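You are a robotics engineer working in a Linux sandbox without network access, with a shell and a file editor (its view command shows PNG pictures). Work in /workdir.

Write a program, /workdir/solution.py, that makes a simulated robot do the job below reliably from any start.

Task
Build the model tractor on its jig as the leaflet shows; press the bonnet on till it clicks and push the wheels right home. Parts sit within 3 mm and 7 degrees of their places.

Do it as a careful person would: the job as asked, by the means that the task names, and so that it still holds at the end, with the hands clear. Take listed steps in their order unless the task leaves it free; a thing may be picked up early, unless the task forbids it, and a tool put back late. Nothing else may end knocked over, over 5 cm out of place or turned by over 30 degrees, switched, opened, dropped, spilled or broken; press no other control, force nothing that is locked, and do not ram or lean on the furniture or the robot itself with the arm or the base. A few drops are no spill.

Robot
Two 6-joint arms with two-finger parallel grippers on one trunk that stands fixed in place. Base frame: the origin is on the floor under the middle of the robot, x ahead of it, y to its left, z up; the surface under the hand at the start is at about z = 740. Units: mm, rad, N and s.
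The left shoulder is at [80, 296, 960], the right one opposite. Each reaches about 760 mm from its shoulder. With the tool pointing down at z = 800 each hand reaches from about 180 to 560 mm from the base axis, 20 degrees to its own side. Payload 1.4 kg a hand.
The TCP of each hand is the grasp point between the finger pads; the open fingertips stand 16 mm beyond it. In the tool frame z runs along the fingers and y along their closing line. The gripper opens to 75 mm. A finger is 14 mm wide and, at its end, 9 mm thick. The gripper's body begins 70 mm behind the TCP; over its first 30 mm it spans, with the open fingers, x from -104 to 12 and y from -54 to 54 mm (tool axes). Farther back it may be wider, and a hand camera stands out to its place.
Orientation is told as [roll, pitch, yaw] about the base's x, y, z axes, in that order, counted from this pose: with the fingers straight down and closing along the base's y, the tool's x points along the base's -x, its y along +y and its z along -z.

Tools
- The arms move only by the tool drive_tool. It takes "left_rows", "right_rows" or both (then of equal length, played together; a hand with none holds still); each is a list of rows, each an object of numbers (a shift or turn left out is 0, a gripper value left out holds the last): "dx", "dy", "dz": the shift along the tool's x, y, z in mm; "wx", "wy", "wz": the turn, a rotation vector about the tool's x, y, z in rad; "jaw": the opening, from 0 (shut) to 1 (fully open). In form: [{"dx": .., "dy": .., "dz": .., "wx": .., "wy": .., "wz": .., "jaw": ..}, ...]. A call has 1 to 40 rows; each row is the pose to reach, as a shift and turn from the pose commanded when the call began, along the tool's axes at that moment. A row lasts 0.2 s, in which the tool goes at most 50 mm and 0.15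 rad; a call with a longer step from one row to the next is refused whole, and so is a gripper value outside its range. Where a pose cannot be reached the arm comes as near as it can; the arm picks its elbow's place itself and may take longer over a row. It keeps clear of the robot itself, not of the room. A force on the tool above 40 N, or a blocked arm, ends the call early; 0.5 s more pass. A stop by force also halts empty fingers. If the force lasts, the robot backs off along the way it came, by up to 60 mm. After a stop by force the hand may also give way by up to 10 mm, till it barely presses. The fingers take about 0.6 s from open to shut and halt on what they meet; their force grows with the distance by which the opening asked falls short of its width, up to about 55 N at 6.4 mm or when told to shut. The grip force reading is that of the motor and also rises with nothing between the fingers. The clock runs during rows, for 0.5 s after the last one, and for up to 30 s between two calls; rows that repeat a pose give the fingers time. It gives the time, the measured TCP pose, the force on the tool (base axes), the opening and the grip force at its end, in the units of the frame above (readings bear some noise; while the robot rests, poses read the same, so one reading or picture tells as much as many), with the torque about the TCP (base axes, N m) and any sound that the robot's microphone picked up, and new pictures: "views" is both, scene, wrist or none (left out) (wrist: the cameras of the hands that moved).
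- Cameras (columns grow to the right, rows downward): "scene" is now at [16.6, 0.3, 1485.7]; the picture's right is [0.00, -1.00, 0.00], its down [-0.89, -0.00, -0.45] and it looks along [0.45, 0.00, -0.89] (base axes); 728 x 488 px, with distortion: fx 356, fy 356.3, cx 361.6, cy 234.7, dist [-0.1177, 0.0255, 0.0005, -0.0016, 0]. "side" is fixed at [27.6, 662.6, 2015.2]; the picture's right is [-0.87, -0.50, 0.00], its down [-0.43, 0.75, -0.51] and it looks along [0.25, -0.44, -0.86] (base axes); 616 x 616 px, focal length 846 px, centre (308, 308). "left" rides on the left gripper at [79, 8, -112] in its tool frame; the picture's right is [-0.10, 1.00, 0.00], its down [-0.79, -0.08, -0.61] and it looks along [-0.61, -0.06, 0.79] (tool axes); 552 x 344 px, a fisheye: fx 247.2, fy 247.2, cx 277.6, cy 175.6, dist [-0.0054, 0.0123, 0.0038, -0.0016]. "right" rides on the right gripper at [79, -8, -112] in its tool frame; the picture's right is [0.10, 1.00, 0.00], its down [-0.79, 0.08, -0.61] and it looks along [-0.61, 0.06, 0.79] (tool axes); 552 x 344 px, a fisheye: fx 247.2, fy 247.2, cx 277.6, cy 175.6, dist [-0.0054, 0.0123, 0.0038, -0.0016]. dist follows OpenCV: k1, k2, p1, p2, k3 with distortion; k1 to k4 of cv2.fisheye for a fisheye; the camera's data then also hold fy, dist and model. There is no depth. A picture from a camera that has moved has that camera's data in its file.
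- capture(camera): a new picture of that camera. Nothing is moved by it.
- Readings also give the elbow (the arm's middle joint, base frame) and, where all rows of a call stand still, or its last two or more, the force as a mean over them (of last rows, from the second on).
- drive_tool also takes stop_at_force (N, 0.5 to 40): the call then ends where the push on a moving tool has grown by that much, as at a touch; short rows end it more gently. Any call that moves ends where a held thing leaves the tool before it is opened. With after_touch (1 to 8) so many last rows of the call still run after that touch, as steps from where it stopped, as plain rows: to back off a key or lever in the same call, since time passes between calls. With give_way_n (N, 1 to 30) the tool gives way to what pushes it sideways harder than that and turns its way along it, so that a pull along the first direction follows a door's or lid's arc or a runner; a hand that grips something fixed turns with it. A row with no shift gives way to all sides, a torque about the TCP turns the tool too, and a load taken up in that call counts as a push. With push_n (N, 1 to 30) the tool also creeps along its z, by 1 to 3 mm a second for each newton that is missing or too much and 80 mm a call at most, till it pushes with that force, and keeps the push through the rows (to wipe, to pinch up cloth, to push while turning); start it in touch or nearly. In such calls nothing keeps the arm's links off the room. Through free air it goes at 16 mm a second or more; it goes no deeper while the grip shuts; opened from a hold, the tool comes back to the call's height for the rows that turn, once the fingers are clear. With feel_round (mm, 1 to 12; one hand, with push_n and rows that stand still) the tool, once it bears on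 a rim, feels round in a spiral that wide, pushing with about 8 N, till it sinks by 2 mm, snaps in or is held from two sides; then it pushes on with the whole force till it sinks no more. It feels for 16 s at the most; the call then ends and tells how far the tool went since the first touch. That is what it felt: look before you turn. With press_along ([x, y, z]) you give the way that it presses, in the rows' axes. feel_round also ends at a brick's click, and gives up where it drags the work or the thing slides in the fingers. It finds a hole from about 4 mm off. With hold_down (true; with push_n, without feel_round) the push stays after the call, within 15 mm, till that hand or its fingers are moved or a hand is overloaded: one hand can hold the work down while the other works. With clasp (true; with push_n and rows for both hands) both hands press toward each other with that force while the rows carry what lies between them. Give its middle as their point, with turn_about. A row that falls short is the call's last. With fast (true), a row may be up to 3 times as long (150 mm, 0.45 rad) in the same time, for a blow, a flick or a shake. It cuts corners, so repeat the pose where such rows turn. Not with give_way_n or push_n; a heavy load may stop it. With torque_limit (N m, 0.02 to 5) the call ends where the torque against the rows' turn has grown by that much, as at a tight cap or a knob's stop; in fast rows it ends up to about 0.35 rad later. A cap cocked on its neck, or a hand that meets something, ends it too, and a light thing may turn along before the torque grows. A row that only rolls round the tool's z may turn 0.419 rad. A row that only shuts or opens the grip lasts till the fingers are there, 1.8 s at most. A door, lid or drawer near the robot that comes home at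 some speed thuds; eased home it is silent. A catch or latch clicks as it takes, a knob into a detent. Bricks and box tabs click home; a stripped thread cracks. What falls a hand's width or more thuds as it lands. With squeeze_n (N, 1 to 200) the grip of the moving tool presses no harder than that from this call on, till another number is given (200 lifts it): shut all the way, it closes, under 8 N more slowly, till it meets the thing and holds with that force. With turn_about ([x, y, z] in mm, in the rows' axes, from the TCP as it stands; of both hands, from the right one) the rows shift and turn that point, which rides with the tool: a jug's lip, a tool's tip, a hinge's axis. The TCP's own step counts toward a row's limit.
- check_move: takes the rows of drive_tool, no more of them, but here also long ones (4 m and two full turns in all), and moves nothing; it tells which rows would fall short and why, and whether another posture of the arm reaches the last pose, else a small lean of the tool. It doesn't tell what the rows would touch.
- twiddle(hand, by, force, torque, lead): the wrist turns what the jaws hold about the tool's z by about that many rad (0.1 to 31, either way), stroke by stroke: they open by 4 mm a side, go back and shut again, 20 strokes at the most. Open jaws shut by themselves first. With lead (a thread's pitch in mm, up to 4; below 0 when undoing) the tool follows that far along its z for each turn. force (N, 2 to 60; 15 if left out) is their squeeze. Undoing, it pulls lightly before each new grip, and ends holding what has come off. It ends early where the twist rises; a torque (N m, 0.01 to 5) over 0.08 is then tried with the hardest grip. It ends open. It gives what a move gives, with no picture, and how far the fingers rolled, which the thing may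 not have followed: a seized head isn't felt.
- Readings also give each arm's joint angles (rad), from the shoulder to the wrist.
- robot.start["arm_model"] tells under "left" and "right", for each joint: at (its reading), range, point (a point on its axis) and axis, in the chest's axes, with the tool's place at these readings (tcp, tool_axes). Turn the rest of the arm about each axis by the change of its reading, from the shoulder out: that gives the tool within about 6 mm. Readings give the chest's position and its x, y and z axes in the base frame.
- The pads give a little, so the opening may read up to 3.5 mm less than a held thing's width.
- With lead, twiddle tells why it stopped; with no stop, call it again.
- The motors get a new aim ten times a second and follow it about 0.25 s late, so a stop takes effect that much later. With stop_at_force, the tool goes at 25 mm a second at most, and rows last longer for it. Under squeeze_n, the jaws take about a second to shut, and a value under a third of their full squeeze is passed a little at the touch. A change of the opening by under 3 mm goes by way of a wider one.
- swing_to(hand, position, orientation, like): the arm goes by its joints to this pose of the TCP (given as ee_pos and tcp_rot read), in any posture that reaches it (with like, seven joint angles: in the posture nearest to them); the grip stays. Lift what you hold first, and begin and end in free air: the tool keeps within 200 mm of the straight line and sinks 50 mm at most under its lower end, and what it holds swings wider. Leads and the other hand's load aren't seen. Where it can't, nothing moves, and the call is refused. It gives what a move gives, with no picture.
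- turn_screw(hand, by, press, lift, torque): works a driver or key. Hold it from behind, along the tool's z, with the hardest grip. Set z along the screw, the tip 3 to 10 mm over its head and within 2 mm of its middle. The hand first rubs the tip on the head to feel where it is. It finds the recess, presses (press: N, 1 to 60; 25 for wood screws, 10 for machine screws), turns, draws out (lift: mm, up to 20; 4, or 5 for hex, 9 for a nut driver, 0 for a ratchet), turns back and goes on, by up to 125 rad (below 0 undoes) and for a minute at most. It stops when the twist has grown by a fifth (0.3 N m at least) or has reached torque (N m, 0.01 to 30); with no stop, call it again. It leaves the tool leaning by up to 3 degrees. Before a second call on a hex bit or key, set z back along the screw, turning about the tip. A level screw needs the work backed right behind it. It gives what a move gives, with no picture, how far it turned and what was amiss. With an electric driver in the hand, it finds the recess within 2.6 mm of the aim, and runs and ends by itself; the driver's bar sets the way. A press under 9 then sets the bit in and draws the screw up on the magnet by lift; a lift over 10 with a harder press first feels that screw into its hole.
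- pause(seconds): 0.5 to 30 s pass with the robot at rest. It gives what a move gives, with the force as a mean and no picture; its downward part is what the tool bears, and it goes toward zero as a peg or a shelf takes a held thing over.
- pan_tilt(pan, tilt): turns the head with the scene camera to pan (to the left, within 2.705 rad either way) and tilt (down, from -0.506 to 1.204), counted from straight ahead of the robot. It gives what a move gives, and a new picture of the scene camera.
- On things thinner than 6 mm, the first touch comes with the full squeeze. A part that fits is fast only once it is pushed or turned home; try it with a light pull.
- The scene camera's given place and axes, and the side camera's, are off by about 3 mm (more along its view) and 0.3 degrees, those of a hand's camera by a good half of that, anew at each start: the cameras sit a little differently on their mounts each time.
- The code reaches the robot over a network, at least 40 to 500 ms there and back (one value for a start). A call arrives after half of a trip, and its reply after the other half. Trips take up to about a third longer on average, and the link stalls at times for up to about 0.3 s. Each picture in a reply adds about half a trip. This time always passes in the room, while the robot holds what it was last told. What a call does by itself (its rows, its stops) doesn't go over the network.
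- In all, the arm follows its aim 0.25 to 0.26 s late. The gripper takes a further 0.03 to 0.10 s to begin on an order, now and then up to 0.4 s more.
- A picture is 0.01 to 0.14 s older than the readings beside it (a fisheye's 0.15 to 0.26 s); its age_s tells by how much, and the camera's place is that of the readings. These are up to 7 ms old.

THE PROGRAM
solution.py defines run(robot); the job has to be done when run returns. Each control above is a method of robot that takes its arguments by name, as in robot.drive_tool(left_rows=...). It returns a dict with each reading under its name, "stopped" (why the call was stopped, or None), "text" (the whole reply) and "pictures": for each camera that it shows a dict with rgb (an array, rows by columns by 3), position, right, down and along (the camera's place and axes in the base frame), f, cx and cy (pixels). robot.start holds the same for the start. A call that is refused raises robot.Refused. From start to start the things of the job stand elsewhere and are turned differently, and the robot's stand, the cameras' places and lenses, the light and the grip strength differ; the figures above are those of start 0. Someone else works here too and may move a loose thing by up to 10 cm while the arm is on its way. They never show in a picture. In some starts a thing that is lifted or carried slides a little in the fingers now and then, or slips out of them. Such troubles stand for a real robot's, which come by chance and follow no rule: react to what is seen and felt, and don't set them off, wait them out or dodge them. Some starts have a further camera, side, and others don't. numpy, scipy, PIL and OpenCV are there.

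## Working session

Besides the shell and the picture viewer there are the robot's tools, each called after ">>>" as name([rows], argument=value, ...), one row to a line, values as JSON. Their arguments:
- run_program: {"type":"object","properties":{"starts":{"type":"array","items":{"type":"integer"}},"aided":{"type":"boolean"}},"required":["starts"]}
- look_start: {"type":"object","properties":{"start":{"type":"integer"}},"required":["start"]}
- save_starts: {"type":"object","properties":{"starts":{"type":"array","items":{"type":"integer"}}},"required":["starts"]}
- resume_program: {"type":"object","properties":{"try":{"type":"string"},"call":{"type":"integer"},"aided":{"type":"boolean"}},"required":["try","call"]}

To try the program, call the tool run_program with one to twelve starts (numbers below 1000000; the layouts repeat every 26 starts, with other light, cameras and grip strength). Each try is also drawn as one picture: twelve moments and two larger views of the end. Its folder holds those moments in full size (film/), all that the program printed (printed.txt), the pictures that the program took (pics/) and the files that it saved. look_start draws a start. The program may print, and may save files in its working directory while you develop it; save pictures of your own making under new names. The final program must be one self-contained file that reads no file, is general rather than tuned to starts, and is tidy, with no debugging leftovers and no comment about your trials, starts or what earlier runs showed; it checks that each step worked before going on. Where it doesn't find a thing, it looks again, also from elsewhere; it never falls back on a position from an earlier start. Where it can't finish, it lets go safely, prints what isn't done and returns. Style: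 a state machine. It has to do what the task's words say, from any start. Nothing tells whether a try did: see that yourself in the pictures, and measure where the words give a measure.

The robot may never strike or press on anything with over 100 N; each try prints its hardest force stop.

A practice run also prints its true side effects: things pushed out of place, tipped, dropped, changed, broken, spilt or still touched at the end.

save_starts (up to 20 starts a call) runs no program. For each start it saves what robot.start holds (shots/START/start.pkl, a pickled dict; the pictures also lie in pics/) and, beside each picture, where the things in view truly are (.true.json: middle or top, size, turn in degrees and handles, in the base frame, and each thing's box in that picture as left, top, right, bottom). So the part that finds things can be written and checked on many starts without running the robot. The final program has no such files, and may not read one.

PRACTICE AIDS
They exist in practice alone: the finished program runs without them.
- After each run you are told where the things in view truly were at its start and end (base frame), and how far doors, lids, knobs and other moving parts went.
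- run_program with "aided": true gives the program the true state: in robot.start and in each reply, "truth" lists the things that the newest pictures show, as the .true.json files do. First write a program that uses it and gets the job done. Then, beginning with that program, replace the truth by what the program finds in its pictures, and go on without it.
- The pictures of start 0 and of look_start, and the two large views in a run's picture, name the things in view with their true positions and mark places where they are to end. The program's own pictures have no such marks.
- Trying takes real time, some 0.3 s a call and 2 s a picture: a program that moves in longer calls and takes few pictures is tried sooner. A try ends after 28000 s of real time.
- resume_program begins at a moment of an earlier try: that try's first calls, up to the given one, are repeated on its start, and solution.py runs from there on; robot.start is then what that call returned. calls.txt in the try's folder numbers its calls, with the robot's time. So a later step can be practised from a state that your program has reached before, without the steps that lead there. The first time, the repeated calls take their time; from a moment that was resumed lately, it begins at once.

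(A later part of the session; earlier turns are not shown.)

>>> run_program(starts=[310,311,312,313,314,315,316,317,318,319,320,321])

```text
start 310: the program ran to its end; ended at 1886 s after 872 calls; force stops 0; side effects: none; picture: runs/046_start310/film.png
truly, at the start (base frame, mm): engine block middle [316.0, 138.0, 755.0], turned 88.0 degrees; radiator middle [350.0, 53.0, 770.0], turned 147.0 degrees; exhaust stack middle [525.0, 110.0, 776.0], turned -90.0 degrees; steering wheel middle [575.0, 257.0, 756.0], turned -10.0 degrees; tractor seat middle [320.0, 242.0, 753.0], turned 177.0 degrees; mudguard middle [566.0, -82.0, 759.0], turned -123.0 degrees; big rear wheel middle [390.0, -240.0, 791.0], turned -90.0 degrees; small front wheel middle [605.0, -185.0, 774.0], turned -90.0 degrees; mudguard middle [330.0, -123.0, 756.0], turned -22.0 degrees; big rear wheel middle [490.0, -300.0, 791.0], turned -90.0 degrees; small front wheel middle [605.0, -280.0, 774.0], turned -90.0 degrees; bonnet middle [455.0, 156.0, 766.0], turned -90.0 degrees; tractor chassis middle [470.0, -50.0, 816.0], turned -90.0 degrees; tractor kit board middle [505.0, -50.0, 769.0], turned -90.0 degrees
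truly, at the end (base frame, mm): engine block middle [470.0, -11.0, 811.0], turned 90.0 degrees; radiator middle [470.0, 30.0, 816.0], turned 90.0 degrees; exhaust stack middle [469.0, 11.0, 870.0], turned -124.0 degrees; steering wheel middle [471.0, -67.0, 850.0], turned -90.0 degrees; tractor seat middle [471.0, -107.0, 833.0], turned -89.0 degrees; mudguard middle [508.0, -106.0, 829.0], turned -89.0 degrees; big rear wheel middle [424.0, -106.0, 800.0], turned -90.0 degrees; small front wheel middle [511.0, 19.0, 782.0], turned 91.0 degrees; mudguard middle [435.0, -107.0, 829.0], turned 91.0 degrees; big rear wheel middle [518.0, -106.0, 800.0], turned -89.0 degrees; small front wheel middle [430.0, 19.0, 782.0], turned -89.0 degrees; bonnet middle [470.0, -6.0, 838.0], turned -90.0 degrees
push_home: the left arm cannot go that way
insert: the seat is not in the hand as it should be
hand_over: the front wheel is not where it was
hand_over: the front wheel is not where it was
the tractor is built

start 311: the program ran to its end; ended at 1466 s after 803 calls; force stops 0; side effects: none; picture: runs/046_start311/film.png
truly, at the start (base frame, mm): engine block middle [403.0, 199.0, 765.0], turned -173.0 degrees; radiator middle [599.0, 342.0, 770.0], turned 125.0 degrees; exhaust stack middle [575.0, 210.0, 776.0], turned -90.0 degrees; steering wheel middle [548.0, 337.0, 756.0], turned -15.0 degrees; tractor seat middle [697.0, 204.0, 769.0], turned 178.0 degrees; mudguard middle [409.0, 18.0, 759.0], turned -169.0 degrees; big rear wheel middle [440.0, -140.0, 791.0], turned -90.0 degrees; small front wheel middle [655.0, -85.0, 774.0], turned -90.0 degrees; mudguard middle [522.0, 174.0, 759.0], turned -11.0 degrees; big rear wheel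 middle [540.0, -200.0, 791.0], turned -90.0 degrees; small front wheel middle [655.0, -180.0, 774.0], turned -90.0 degrees; bonnet middle [505.0, 256.0, 766.0], turned -90.0 degrees
truly, at the end (base frame, mm): engine block middle [521.0, 90.0, 811.0], turned 90.0 degrees; radiator middle [520.0, 131.0, 816.0], turned -90.0 degrees; exhaust stack middle [522.0, 113.0, 870.0], turned -103.0 degrees; steering wheel middle [521.0, 35.0, 850.0], turned -89.0 degrees; tractor seat middle [521.0, -6.0, 833.0], turned -90.0 degrees; mudguard middle [558.0, -4.0, 829.0], turned -90.0 degrees; big rear wheel middle [474.0, -5.0, 800.0], turned -90.0 degrees; small front wheel middle [562.0, 121.0, 782.0], turned -90.0 degrees; mudguard middle [484.0, -4.0, 829.0], turned 90.0 degrees; big rear wheel middle [568.0, -4.0, 800.0], turned -90.0 degrees; small front wheel middle [480.0, 120.0, 782.0], turned -89.0 degrees; bonnet middle [521.0, 96.0, 838.0], turned -90.0 degrees
push_home: the chassis is not where it was
push_home: the chassis is not where it was
the tractor is built

start 312: the program ran to its end; ended at 1325 s after 702 calls; force stops 0; side effects: none; picture: runs/046_start312/film.png
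truly, at the start (base frame, mm): engine block middle [315.0, 376.0, 761.0], turned 39.0 degrees; radiator middle [581.0, 125.0, 770.0], turned 112.0 degrees; exhaust stack middle [475.0, 210.0, 776.0], turned -90.0 degrees; steering wheel middle [506.0, 369.0, 747.0], turned -12.0 degrees; tractor seat middle [282.0, 250.0, 759.0], turned 35.0 degrees; mudguard middle [570.0, 284.0, 759.0], turned -148.0 degrees; big rear wheel middle [340.0, -140.0, 791.0], turned -90.0 degrees; small front wheel middle [555.0, -85.0, 774.0], turned -90.0 degrees; mudguard middle [570.0, 193.0, 759.0], turned -140.0 degrees; big rear wheel middle [440.0, -200.0, 791.0], turned -90.0 degrees; small front wheel middle [555.0, -180.0, 774.0], turned -90.0 degrees; bonnet middle [384.0, 347.0, 766.0], turned 93.0 degrees; tractor chassis middle [420.0, 50.0, 816.0], turned -90.0 degrees; tractor kit board middle [455.0, 50.0, 769.0], turned -90.0 degrees
truly, at the end (base frame, mm): engine block middle [420.0, 90.0, 811.0], turned -90.0 degrees; radiator middle [420.0, 130.0, 816.0], turned 90.0 degrees; exhaust stack middle [421.0, 111.0, 870.0], turned 45.0 degrees; steering wheel middle [420.0, 34.0, 850.0], turned 16.0 degrees; tractor seat middle [421.0, -7.0, 833.0], turned -90.0 degrees; mudguard middle [457.0, -5.0, 829.0], turned -90.0 degrees; big rear wheel middle [373.0, -6.0, 800.0], turned -90.0 degrees; small front wheel middle [461.0, 120.0, 782.0], turned -90.0 degrees; mudguard middle [384.0, -5.0, 829.0], turned 90.0 degrees; big rear wheel middle [468.0, -5.0, 800.0], turned -90.0 degrees; small front wheel middle [379.0, 119.0, 782.0], turned -90.0 degrees; bonnet middle [420.0, 95.0, 838.0], turned -90.0 degrees
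the tractor is built

start 313: the program ran to its end; ended at 1430 s after 689 calls; force stops 0; side effects: none; picture: runs/046_start313/film.png
truly, at the start (base frame, mm): engine block middle [353.0, 58.0, 765.0], turned 46.0 degrees; radiator middle [504.0, 373.0, 760.0], turned -98.0 degrees; exhaust stack middle [525.0, 160.0, 776.0], turned -90.0 degrees; steering wheel middle [545.0, 309.0, 756.0], turned -3.0 degrees; tractor seat middle [392.0, 210.0, 769.0], turned -74.0 degrees; mudguard middle [415.0, 128.0, 759.0], turned -13.0 degrees; big rear wheel middle [390.0, -190.0, 791.0], turned -90.0 degrees; small front wheel middle [605.0, -135.0, 774.0], turned -90.0 degrees; mudguard middle [553.0, -178.0, 759.0], turned 138.0 degrees; big rear wheel middle [490.0, -250.0, 791.0], turned -90.0 degrees; small front wheel middle [605.0, -230.0, 774.0], turned -90.0 degrees; bonnet middle [508.0, 221.0, 766.0], turned 12.0 degrees
truly, at the end (base frame, mm): engine block middle [470.0, 40.0, 811.0], turned -90.0 degrees; radiator middle [470.0, 81.0, 816.0], turned 90.0 degrees; exhaust stack middle [471.0, 62.0, 870.0], turned -136.0 degrees; steering wheel middle [471.0, -16.0, 850.0], turned -90.0 degrees; tractor seat middle [471.0, -56.0, 833.0], turned -90.0 degrees; mudguard middle [508.0, -54.0, 829.0], turned -90.0 degrees; big rear wheel middle [424.0, -55.0, 800.0], turned -89.0 degrees; small front wheel middle [429.0, 70.0, 782.0], turned -90.0 degrees; mudguard middle [434.0, -55.0, 829.0], turned 90.0 degrees; big rear wheel middle [518.0, -54.0, 800.0], turned -90.0 degrees; small front wheel middle [511.0, 71.0, 782.0], turned -90.0 degrees; bonnet middle [470.0, 45.0, 838.0], turned -90.0 degrees
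the tractor is built

start 314: the program ran to its end; ended at 1172 s after 650 calls; force stops 0; side effects: none; picture: runs/046_start314/film.png
truly, at the start (base frame, mm): engine block middle [414.0, 368.0, 755.0], turned 98.0 degrees; radiator middle [262.0, 236.0, 760.0], turned -45.0 degrees; exhaust stack middle [475.0, 160.0, 776.0], turned -90.0 degrees; steering wheel middle [435.0, 293.0, 756.0], turned 88.0 degrees; tractor seat middle [604.0, 73.0, 769.0], turned 125.0 degrees; mudguard middle [466.0, 116.0, 759.0], turned 3.0 degrees; big rear wheel middle [340.0, -190.0, 791.0], turned -90.0 degrees; small front wheel middle [555.0, -135.0, 774.0], turned -90.0 degrees; mudguard middle [484.0, -221.0, 759.0], turned -98.0 degrees; big rear wheel middle [440.0, -250.0, 791.0], turned -90.0 degrees; small front wheel middle [555.0, -230.0, 774.0], turned -90.0 degrees; bonnet middle [405.0, 206.0, 766.0], turned -90.0 degrees; tractor chassis middle [420.0, 0.0, 816.0], turned -90.0 degrees; tractor kit board middle [455.0, 0.0, 769.0], turned -90.0 degrees
truly, at the end (base frame, mm): engine block middle [420.0, 39.0, 811.0], turned 90.0 degrees; radiator middle [420.0, 80.0, 816.0], turned -90.0 degrees; exhaust stack middle [421.0, 62.0, 870.0], turned -56.0 degrees; steering wheel middle [420.0, -16.0, 850.0], turned 30.0 degrees; tractor seat middle [421.0, -57.0, 833.0], turned -90.0 degrees; mudguard middle [384.0, -56.0, 829.0], turned 90.0 degrees; big rear wheel middle [374.0, -56.0, 800.0], turned -90.0 degrees; small front wheel middle [379.0, 69.0, 782.0], turned -89.0 degrees; mudguard middle [457.0, -55.0, 829.0], turned -90.0 degrees; big rear wheel middle [468.0, -55.0, 800.0], turned -90.0 degrees; small front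 wheel middle [461.0, 70.0, 782.0], turned -90.0 degrees; bonnet middle [420.0, 45.0, 838.0], turned -90.0 degrees
the tractor is built

start 315: the program ran to its end; ended at 1504 s after 783 calls; force stops 0; side effects: none; picture: runs/046_start315/film.png
truly, at the start (base frame, mm): engine block middle [444.0, 208.0, 765.0], turned -52.0 degrees; radiator middle [499.0, 31.0, 770.0], turned -165.0 degrees; exhaust stack middle [425.0, 110.0, 776.0], turned -90.0 degrees; steering wheel middle [330.0, 334.0, 746.0], turned 123.0 degrees; tractor seat middle [288.0, 248.0, 769.0], turned 74.0 degrees; mudguard middle [569.0, 159.0, 758.0], turned 90.0 degrees; big rear wheel middle [290.0, -240.0, 791.0], turned -90.0 degrees; small front wheel middle [505.0, -185.0, 774.0], turned -90.0 degrees; mudguard middle [541.0, -367.0, 757.0], turned 3.0 degrees; big rear wheel middle [390.0, -300.0, 791.0], turned -90.0 degrees; small front wheel middle [505.0, -280.0, 774.0], turned -90.0 degrees; bonnet middle [360.0, 174.0, 766.0], turned -109.0 degrees; tractor chassis middle [370.0, -50.0, 816.0], turned -90.0 degrees; tractor kit board middle [405.0, -50.0, 769.0], turned -90.0 degrees; tractor leaflet middle [695.0, -50.0, 873.0], turned -90.0 degrees
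truly, at the end (base frame, mm): engine block middle [370.0, -10.0, 811.0], turned -90.0 degrees; radiator middle [369.0, 31.0, 816.0], turned 91.0 degrees; exhaust stack middle [369.0, 12.0, 870.0], turned 11.0 degrees; steering wheel middle [370.0, -66.0, 850.0], turned -89.0 degrees; tractor seat middle [371.0, -106.0, 833.0], turned -89.0 degrees; mudguard middle [334.0, -105.0, 829.0], turned 91.0 degrees; big rear wheel middle [324.0, -105.0, 800.0], turned -90.0 degrees; small front wheel middle [329.0, 20.0, 782.0], turned -89.0 degrees; mudguard middle [408.0, -104.0, 829.0], turned -89.0 degrees; big rear wheel middle [418.0, -104.0, 800.0], turned -89.0 degrees; small front wheel middle [410.0, 21.0, 782.0], turned -90.0 degrees; bonnet middle [370.0, -4.0, 838.0], turned -90.0 degrees; tractor chassis middle [370.0, -49.0, 816.0], turned -89.0 degrees
take: the left hand has not got the seat as meant
the front wheel is not right home
the bonnet is not right home
the bonnet is not right home
the front wheel is not right home
the tractor is built

start 316: the program ran to its end; ended at 1337 s after 727 calls; force stops 0; side effects: none; picture: runs/046_start316/film.png
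truly, at the start (base frame, mm): engine block middle [520.0, -40.0, 765.0], turned -131.0 degrees; radiator middle [323.0, -71.0, 770.0], turned 50.0 degrees; exhaust stack middle [475.0, 160.0, 776.0], turned -90.0 degrees; steering wheel middle [474.0, 229.0, 756.0], turned 91.0 degrees; tractor seat middle [448.0, 350.0, 759.0], turned -49.0 degrees; mudguard middle [552.0, 60.0, 759.0], turned -42.0 degrees; big rear wheel middle [340.0, -190.0, 791.0], turned -90.0 degrees; small front wheel middle [555.0, -135.0, 774.0], turned -90.0 degrees; mudguard middle [490.0, -180.0, 759.0], turned -115.0 degrees; big rear wheel middle [440.0, -250.0, 791.0], turned -90.0 degrees; small front wheel middle [555.0, -230.0, 774.0], turned -90.0 degrees; bonnet middle [355.0, 159.0, 766.0], turned 88.0 degrees; tractor chassis middle [420.0, 0.0, 816.0], turned -90.0 degrees; tractor kit board middle [455.0, 0.0, 769.0], turned -90.0 degrees
truly, at the end (base frame, mm): engine block middle [420.0, 41.0, 811.0], turned -90.0 degrees; radiator middle [420.0, 82.0, 816.0], turned 90.0 degrees; exhaust stack middle [419.0, 63.0, 870.0], turned -101.0 degrees; steering wheel middle [421.0, -15.0, 850.0], turned 31.0 degrees; tractor seat middle [421.0, -56.0, 833.0], turned -90.0 degrees; mudguard middle [458.0, -54.0, 829.0], turned -90.0 degrees; big rear wheel middle [374.0, -55.0, 800.0], turned -90.0 degrees; small front wheel middle [380.0, 70.0, 782.0], turned -89.0 degrees; mudguard middle [384.0, -55.0, 829.0], turned 90.0 degrees; big rear wheel middle [468.0, -54.0, 800.0], turned -90.0 degrees; small front wheel middle [461.0, 71.0, 782.0], turned -90.0 degrees; bonnet middle [420.0, 46.0, 838.0], turned -90.0 degrees
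the tractor is built

start 317: the program ran to its end; ended at 1747 s after 907 calls; force stops 0; side effects: none; picture: runs/046_start317/film.png
truly, at the start (base frame, mm): engine block middle [418.0, 339.0, 755.0], turned 23.0 degrees; radiator middle [541.0, 284.0, 770.0], turned -174.0 degrees; exhaust stack middle [475.0, 160.0, 776.0], turned -90.0 degrees; steering wheel middle [528.0, 230.0, 756.0], turned -47.0 degrees; tractor seat middle [294.0, 347.0, 753.0], turned 118.0 degrees; mudguard middle [615.0, -201.0, 760.0], turned 43.0 degrees; big rear wheel middle [340.0, -190.0, 791.0], turned -90.0 degrees; small front wheel middle [555.0, -135.0, 774.0], turned -90.0 degrees; mudguard middle [331.0, 41.0, 759.0], turned 98.0 degrees; big rear wheel middle [440.0, -250.0, 791.0], turned -90.0 degrees; small front wheel middle [555.0, -230.0, 774.0], turned -90.0 degrees; bonnet middle [405.0, 206.0, 766.0], turned -90.0 degrees; tractor chassis middle [420.0, 0.0, 816.0], turned -90.0 degrees; tractor kit board middle [455.0, 0.0, 769.0], turned -90.0 degrees
truly, at the end (base frame, mm): engine block middle [420.0, 41.0, 811.0], turned -90.0 degrees; radiator middle [420.0, 81.0, 816.0], turned 90.0 degrees; exhaust stack middle [419.0, 62.0, 870.0], turned -142.0 degrees; steering wheel middle [421.0, -16.0, 850.0], turned 150.0 degrees; tractor seat middle [421.0, -56.0, 833.0], turned -90.0 degrees; mudguard middle [458.0, -54.0, 829.0], turned -90.0 degrees; big rear wheel middle [374.0, -55.0, 800.0], turned -90.0 degrees; small front wheel middle [379.0, 70.0, 782.0], turned -89.0 degrees; mudguard middle [384.0, -55.0, 829.0], turned 90.0 degrees; big rear wheel middle [468.0, -54.0, 800.0], turned -90.0 degrees; small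 front wheel middle [461.0, 71.0, 782.0], turned -90.0 degrees; bonnet middle [420.0, 45.0, 838.0], turned -90.0 degrees
the radiator is not right home
push_home: the chassis is not where it was
examine: the mudguard is not where it seemed to be
insert: the right arm cannot go that way
insert: the right arm cannot go that way
the tractor is built

start 318: the program ran to its end; ended at 1559 s after 767 calls; force stops 0; side effects: none; picture: runs/046_start318/film.png
truly, at the start (base frame, mm): engine block middle [544.0, 321.0, 765.0], turned 164.0 degrees; radiator middle [328.0, 121.0, 760.0], turned 39.0 degrees; exhaust stack middle [525.0, 260.0, 776.0], turned -90.0 degrees; steering wheel middle [549.0, 394.0, 756.0], turned -180.0 degrees; tractor seat middle [731.0, 346.0, 759.0], turned 9.0 degrees; mudguard middle [595.0, 167.0, 759.0], turned 6.0 degrees; big rear wheel middle [390.0, -90.0, 791.0], turned -90.0 degrees; small front wheel middle [605.0, -35.0, 774.0], turned -90.0 degrees; mudguard middle [376.0, 66.0, 759.0], turned -90.0 degrees; big rear wheel middle [490.0, -150.0, 791.0], turned -90.0 degrees; small front wheel middle [605.0, -130.0, 774.0], turned -90.0 degrees; bonnet middle [424.0, 273.0, 766.0], turned 28.0 degrees
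truly, at the end (base frame, mm): engine block middle [470.0, 139.0, 811.0], turned 90.0 degrees; radiator middle [470.0, 180.0, 816.0], turned -90.0 degrees; exhaust stack middle [471.0, 161.0, 870.0], turned -88.0 degrees; steering wheel middle [470.0, 84.0, 850.0], turned -96.0 degrees; tractor seat middle [471.0, 43.0, 833.0], turned -90.0 degrees; mudguard middle [434.0, 45.0, 829.0], turned 90.0 degrees; big rear wheel middle [424.0, 44.0, 800.0], turned -90.0 degrees; small front wheel middle [511.0, 170.0, 782.0], turned -90.0 degrees; mudguard middle [508.0, 45.0, 829.0], turned -90.0 degrees; big rear wheel middle [518.0, 45.0, 800.0], turned 90.0 degrees; small front wheel middle [429.0, 169.0, 782.0], turned -90.0 degrees; bonnet middle [470.0, 145.0, 838.0], turned -90.0 degrees
enter: the left arm cannot go that way
the tractor is built

start 319: the program ran to its end; ended at 1439 s after 777 calls; force stops 0; side effects: none; picture: runs/046_start319/film.png
truly, at the start (base frame, mm): engine block middle [305.0, -10.0, 765.0], turned -74.0 degrees; radiator middle [559.0, 198.0, 770.0], turned 89.0 degrees; exhaust stack middle [475.0, 60.0, 776.0], turned -90.0 degrees; steering wheel middle [438.0, 254.0, 746.0], turned 173.0 degrees; tractor seat middle [518.0, 97.0, 769.0], turned 144.0 degrees; mudguard middle [553.0, 7.0, 757.0], turned -25.0 degrees; big rear wheel middle [340.0, -290.0, 791.0], turned -90.0 degrees; small front wheel middle [555.0, -235.0, 774.0], turned -90.0 degrees; mudguard middle [308.0, -58.0, 759.0], turned -174.0 degrees; big rear wheel middle [440.0, -350.0, 791.0], turned -90.0 degrees; small front wheel middle [555.0, -330.0, 774.0], turned -90.0 degrees; bonnet middle [405.0, 106.0, 766.0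], turned -90.0 degrees; tractor chassis middle [420.0, -100.0, 816.0], turned -90.0 degrees; tractor kit board middle [455.0, -100.0, 769.0], turned -90.0 degrees
truly, at the end (base frame, mm): engine block middle [421.0, -60.0, 811.0], turned -90.0 degrees; radiator middle [420.0, -19.0, 816.0], turned 90.0 degrees; exhaust stack middle [421.0, -38.0, 870.0], turned -41.0 degrees; steering wheel middle [421.0, -116.0, 850.0], turned 157.0 degrees; tractor seat middle [421.0, -156.0, 833.0], turned -90.0 degrees; mudguard middle [384.0, -155.0, 829.0], turned 90.0 degrees; big rear wheel middle [374.0, -155.0, 800.0], turned -90.0 degrees; small front wheel middle [461.0, -29.0, 782.0], turned -90.0 degrees; mudguard middle [458.0, -154.0, 829.0], turned -90.0 degrees; big rear wheel middle [468.0, -154.0, 800.0], turned -90.0 degrees; small front wheel middle [379.0, -30.0, 782.0], turned -89.0 degrees; bonnet middle [420.0, -55.0, 838.0], turned -90.0 degrees; tractor chassis middle [421.0, -100.0, 816.0], turned -90.0 degrees
push_home: the steering wheel is not in the hand as it should be
the tractor is built

start 320: the program ran to its end; ended at 1375 s after 723 calls; force stops 0; side effects: none; picture: runs/046_start320/film.png
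truly, at the start (base frame, mm): engine block middle [511.0, -18.0, 765.0], turned 61.0 degrees; radiator middle [420.0, 295.0, 770.0], turned 170.0 degrees; exhaust stack middle [425.0, 210.0, 776.0], turned -90.0 degrees; steering wheel middle [455.0, 415.0, 746.0], turned 43.0 degrees; tractor seat middle [502.0, 307.0, 769.0], turned -119.0 degrees; mudguard middle [532.0, 211.0, 759.0], turned -177.0 degrees; big rear wheel middle [290.0, -140.0, 791.0], turned -90.0 degrees; small front wheel middle [505.0, -85.0, 774.0], turned -90.0 degrees; mudguard middle [441.0, -213.0, 755.0], turned -91.0 degrees; big rear wheel middle [390.0, -200.0, 791.0], turned -90.0 degrees; small front wheel middle [505.0, -180.0, 774.0], turned -90.0 degrees; bonnet middle [355.0, 256.0, 766.0], turned -90.0 degrees
truly, at the end (base frame, mm): engine block middle [371.0, 90.0, 811.0], turned 90.0 degrees; radiator middle [370.0, 131.0, 816.0], turned 90.0 degrees; exhaust stack middle [372.0, 112.0, 870.0], turned 56.0 degrees; steering wheel middle [371.0, 34.0, 850.0], turned -85.0 degrees; tractor seat middle [371.0, -6.0, 833.0], turned -90.0 degrees; mudguard middle [408.0, -4.0, 829.0], turned -90.0 degrees; big rear wheel middle [324.0, -5.0, 800.0], turned -90.0 degrees; small front wheel middle [330.0, 120.0, 782.0], turned 91.0 degrees; mudguard middle [335.0, -5.0, 829.0], turned 90.0 degrees; big rear wheel middle [419.0, -4.0, 800.0], turned -90.0 degrees; small front wheel middle [412.0, 121.0, 782.0], turned -90.0 degrees; bonnet middle [371.0, 95.0, 838.0], turned -90.0 degrees
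take: the radiator is not in the hand as it should be
take: the engine is not where it was
take: the left hand does not get to its place
the tractor is built

start 321: the program ran to its end; ended at 1195 s after 658 calls; force stops 0; side effects: none; picture: runs/046_start321/film.png
truly, at the start (base frame, mm): engine block middle [445.0, 376.0, 761.0], turned 87.0 degrees; radiator middle [540.0, 344.0, 770.0], turned 43.0 degrees; exhaust stack middle [475.0, 210.0, 776.0], turned -90.0 degrees; steering wheel middle [366.0, 399.0, 746.0], turned -40.0 degrees; tractor seat middle [273.0, 244.0, 759.0], turned 97.0 degrees; mudguard middle [449.0, 299.0, 759.0], turned 164.0 degrees; big rear wheel middle [340.0, -140.0, 791.0], turned -90.0 degrees; small front wheel middle [555.0, -85.0, 774.0], turned -90.0 degrees; mudguard middle [554.0, 15.0, 759.0], turned 20.0 degrees; big rear wheel middle [440.0, -200.0, 791.0], turned -90.0 degrees; small front wheel middle [555.0, -180.0, 774.0], turned -90.0 degrees; bonnet middle [355.0, 253.0, 766.0], turned -114.0 degrees; tractor chassis middle [420.0, 50.0, 816.0], turned -90.0 degrees; tractor kit board middle [455.0, 50.0, 769.0], turned -90.0 degrees
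truly, at the end (base frame, mm): engine block middle [420.0, 90.0, 811.0], turned -89.0 degrees; radiator middle [419.0, 131.0, 816.0], turned -89.0 degrees; exhaust stack middle [419.0, 112.0, 870.0], turned 47.0 degrees; steering wheel middle [420.0, 34.0, 850.0], turned -88.0 degrees; tractor seat middle [421.0, -6.0, 833.0], turned -89.0 degrees; mudguard middle [457.0, -5.0, 829.0], turned -89.0 degrees; big rear wheel middle [373.0, -6.0, 800.0], turned -89.0 degrees; small front wheel middle [460.0, 120.0, 782.0], turned -89.0 degrees; mudguard middle [384.0, -5.0, 829.0], turned 91.0 degrees; big rear wheel middle [468.0, -5.0, 800.0], turned -89.0 degrees; small front wheel middle [379.0, 119.0, 782.0], turned -89.0 degrees; bonnet middle [420.0, 95.0, 838.0], turned -89.0 degrees
the tractor is built
```

```bash
cd /workdir && cat src/47_slots.py src/45_models.py && ls runs/046_start312 runs/046_start312/film
```

```text
# ----------------------------------------------------------------------------------------------
# The leaflet's steps
# ----------------------------------------------------------------------------------------------
def slot(name, place, depth, forces=(5, 8, 11), way_out=EZ, nose=0.0, safe_side=0 * EX, on='chassis', clicks=False,
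         covered=False):
    """Where a part belongs on what carries it, how deep it goes in, the pushes to try, the way that it comes out,
    how far its leading face lies from its origin, and a shift toward where a miss does not tip the chassis."""
    return SimpleNamespace(name=name, kind=name.split(',')[0], place=place, depth=depth, forces=forces, way_out=way_out,
                           nose=nose, safe_side=safe_side, on=on, clicks=clicks, covered=covered)


SIDES = ((1, 'right'), (-1, 'left'))
AXLE_PUSHES = (3, 3.5, 4)  # a harder push from the side would shove the chassis off its jig
SLOTS = [
    slot('radiator', pose((0, 80.9, 45.9)), 5.8, covered=True),
    slot('engine', pose((0, 39.8, 46.7)), 4.7, covered=True),
    slot('bonnet', pose((0, 44.8, 71.9)), 14, (14, 22, 31), safe_side=0.5 * EX, clicks=True),
    slot('exhaust', pose((0, 17.1, 22.0)), 9.6, on='bonnet'),
    slot('seat', pose((0, -56, 63.7)), 9.0),
    slot('steering wheel', pose((0, -16, 93.9)), 11.3),
    *[slot(f'mudguard, {side}', spin(EZ, 90 - 90 * s, (28 * s, -55, 58.7)), 10.0) for s, side in SIDES],
    *[slot(f'front wheel, {side}', pose((40.2 * s, 70, 31.8)), 16.4, AXLE_PUSHES, s * EX, 6.5) for s, side in SIDES],
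    *[slot(f'rear wheel, {side}', pose((47 * s, -55.1, 50.4)), 24.2, AXLE_PUSHES, s * EX, 10.9) for s, side in SIDES],
]
# ----------------------------------------------------------------------------------------------
# Models (mm). The chassis lies in the board frame; each part has its axes as on the tractor.
# ----------------------------------------------------------------------------------------------
TABLE_Z, TABLE_FRONT, SIDE_WALL = -10.0, -174.0, -660.0
MIRROR_Y = np.diag([1.0, -1.0, 1.0, 1.0])

CHASSIS = Shape(
    box(pm(14.9), (10.2, 93.7), (38.4, 45.4), 'grey') + box(pm(14.8), (-75.6, 10.2), (38.4, 63.3), 'grey')
    + box(pm(14.85), (-0.6, 8.7), (63.3, 85.6), 'grey') + box(pm(33.7), pm(4.7, 70.05), (27.6, 37.4), 'grey')
    + pocket(0, 80.9, 12.9, 7.0, 1.5, (45.4, 51.5), 'grey') + pocket(0, 39.8, 12.1, 25.2, 1.5, (45.4, 50.6), 'grey')
    + pocket(0, -56, 7.8, 7.8, 1.6, (63.3, 72.6), 'grey') + box(pm(6.8), (-93.9, -75.6), (39.5, 42.7), 'black')
    + rod(2, (0, -16), 4.7, (63.3, 93.7), 'black', 12) + rod(2, (0, -16), 2.8, (93.7, 105.2), 'black', 12)
    + both_sides(box((14.8, 35.7), pm(11.6, -55), (41.7, 58.4), 'grey')
                 + pocket(28, -55, 2.45, 9.5, 2.2, (58.4, 68.6), 'grey')
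                 + box((14.8, 31.8), (-42.6, -4.1), (41.5, 43.5), 'black')
                 + rod(0, (-55, 49.7), 3.5, (35.7, 60), 'steel', 12)
                 + rod(0, (70, 31.7), 2.4, (33.7, 50.1), 'steel', 12)), 2.5)
JIG = Shape(box(pm(11.9), (94.7, 100.8), (0, 43.8), 'wood') + box(pm(14), (44.1, 58), (0, 38), 'wood')
            + box(pm(14), (-70, -50), (0, 38), 'wood')
            + both_sides(box((15.5, 20.9), (44.1, 58), (0, 43.7), 'wood')
                         + box((15.5, 20.9), (-1.8, 7.9), (0, 43.6), 'wood')
                         + box((8.1, 17.8), (-82.9, -76.6), (0, 47.8), 'wood')), 3)
HOLDERS = {'exhaust': [(55, 160, 0)], 'front wheel': [(135, -135, 24.2), (135, -230, 24.2)],
           'rear wheel': [(-80, -190, 41), (20, -250, 41)]}
FIXTURES = [(JIG, pose()), (Shape(rod(2, (0, 0), 7.7, (0, 7.6), 'wood', 12)), pose(HOLDERS['exhaust'][0]))]
FIXTURES += [(Shape(pocket(0, 0, *half, 4, (0, height), 'wood')), pose((x, y, 0)))
             for half, height, places in (((2.7, 9.8), 8, [(145, 110, 0), (145, 5, 0)]),
                                          ((7.5, 16), 5.5, HOLDERS['front wheel']),
                                          ((12, 27.5), 6, HOLDERS['rear wheel'])) for x, y, _ in places]


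def bonnet_solids():
    roof = [(s * x, z) for x, z in ((18.1, 15.7), (15.4, 19.3), (9, 21.6), (3, 22.3)) for s in (-1, 1)]
    top = [(x, y, z) for x, z in roof for y in (-45.9, 42.3)] + [(x, 46.1, 9.9 + 0.37 * z) for x, z in roof]
    top += [(x, y, 14.7) for x in pm(18.1) for y in (-45.9, 46.1)]
    return ([(np.array(top), 'red')] + both_sides(box((16.4, 18.1), (-45.9, 46.1), (0, 14.7), 'red'))
            + box(pm(16.4), (44.1, 46.1), (4.2, 14.7), 'red') + rod(2, (0, -28.8), 3.2, (21.5, 23.7), 'steel', 12)
            + rod(2, (0, 17.1), 6.4, (21.5, 31.6), 'black', 16) + rod(2, (0, 17.1), 3.3, (30, 31.62), 'hole', 12))


def steering_solids():
    a, b = np.arange(21) * np.pi / 10, (np.arange(6) + 0.5) * np.pi / 3
    r, z = 15.3 + 1.6 * np.cos(b), 9.7 + 1.6 * np.sin(b)
    spoke = box(pm(1.3), (-14.2, -6), (9, 10.4), 'steel')
    return (rod(2, (0, 0), 6.3, (0, 11.75), 'black', 16) + rod(2, (0, 0), 3.3, (-0.02, 11.77), 'hole', 12)
            + loft([np.stack([r * np.cos(t), r * np.sin(t), z], 1) for t in a], 'black')
            + [solid for k in (0, 120, 240) for solid in moved(spoke, spin(EZ, k))])


def mudguard_solids():
    def arc(radius):
        a = np.linspace(-0.7, 0.7, 9)
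        return np.stack([radius * np.sin(a), radius * np.cos(a) - 9], 1)

    roof = [[(x, *p) for x in (-1.8, 16.6) for p in pair] for pair in zip(arc(47.3), arc(49.55))]
    return (box(pm(1.85), pm(8.85), (0, 10.4), 'red') + loft(roof, 'red')
            + prism(0, [(-11.9, 10.4), (11.9, 10.4), *arc(48.5)], pm(1.75), 'red'))


def wheel_solids(radius, half, rim, boss, boss_half, bore):
    return (rod(0, (0, 0), radius, pm(half), 'black', 28) + rod(0, (0, 0), rim, pm(half + 0.2), 'cream', 24)
            + rod(0, (0, 0), boss, pm(boss_half), 'cream', 12) + rod(0, (0, 0), bore, pm(boss_half + 0.02), 'hole', 12))


SHAPES = {
    'chassis': CHASSIS,
    'radiator': Shape(box(pm(11.9), pm(5.85), (0, 39.4), 'black') + box(pm(10.4), pm(5.87), (7, 38), 'grille')),
    'engine': Shape(box(pm(10.9), pm(23.8), (0, 21.2), 'green') + box(pm(7.7), pm(21), (21.2, 30.2), 'steel')
                    + [solid for y in (-15, -5, 5, 15) for solid in rod(0, (y, 15), 2, pm(10.92), 'black', 8)]),
    'bonnet': Shape(bonnet_solids(), 2),
    'exhaust': Shape(rod(2, (0, 0), 2.75, (0, 9.7), 'black', 12) + rod(2, (0, 0), 5.8, (9.7, 33.4), 'steel', 16)
                     + rod(2, (0, 0), 2.35, (33.4, 51.7), 'black', 12), 1.2),
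    'seat': Shape(box(pm(6.85), pm(6.85), (0, 15.3), 'black') + box(pm(13.55), (-12.3, 11.7), (15.3, 18.3), 'yellow')
                  + prism(0, [(-13.7, 18.3), (-9.4, 18.3), (-14.5, 36.5), (-9.4, 36.7)], pm(13.3), 'yellow')),
    'steering wheel': Shape(steering_solids()),
    'mudguard': Shape(mudguard_solids()),
    'front wheel': Shape(wheel_solids(23.5, 5.75, 15.3, 7.3, 6.45, 3.1)),
    'rear wheel': Shape(wheel_solids(41.35, 10.05, 26.7, 7.5, 10.9, 4.1), 2.5),
}

FINGER_SOLIDS = loft([[(x, y, z) for x in (back, 5.9) for y in (inner, outer)] for z, back, inner, outer in (
    (14.5, -5.4, -0.1, 2.4), (2.4, -17, 0, 4.25), (-17.6, -34.2, 1.1, 8.9), (-34.6, -50, 2.2, 16.7),
    (-55.6, -76, 4.1, 24.5), (-64, -76, 4.1, 24.5))], 'robot')
PALM_SOLIDS = (box((-104, 8), pm(42), (-100, -63), 'robot') + rod(2, (-44, 0), 30, (-200, -100), 'robot', 8)
               + box((-102, -70), pm(30), (-114, -100), 'robot'))
FINGER = Shape(FINGER_SOLIDS + box((-102, -76), (4, 25), (-64, -54), 'robot'), 2.5)
FINGER_BACK = np.linspace([(-5.4, 0, 14.5), (-5.4, 2.4, 14.5)], [(-106, 4, -49), (-106, 25, -49)], 9).reshape(-1, 3)
PALM = Shape(PALM_SOLIDS)
FINGER_HULL = Shape([(np.vstack([FINGER.corners, box(pm(7), (0, 9), (-20, 16), '')[0][0]]), 'robot')])
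PALM_HULL = Shape(PALM_SOLIDS + box((-10, 80), pm(13), (-127, -115), 'robot')
                  + moved(box(pm(12), pm(21), (-23, 1), 'robot'), spin(EY, -37.7, (79, 0, -112))))
DECK = Shape(box((-160, 165), pm(420), (780, 870), 'robot'))
LIMB = Shape([(46 * unit(box(pm(1), pm(1), pm(1), '')[0][0].tolist() + [*np.eye(3), *-np.eye(3)]), 'robot')])


def finger_poses(tool, opening):
    finger = pose(np.multiply.outer(opening, EY / 2))
    return [tool @ finger, tool @ MIRROR_Y @ finger]
runs/046_start312:
calls.txt
film
film.png
pics
printed.txt
solution.py

runs/046_start312/film:
00_0s.png
01_42s.png
02_100s.png
03_169s.png
04_265s.png
05_404s.png
06_520s.png
07_650s.png
08_789s.png
09_947s.png
10_1081s.png
11_1325s.png
```

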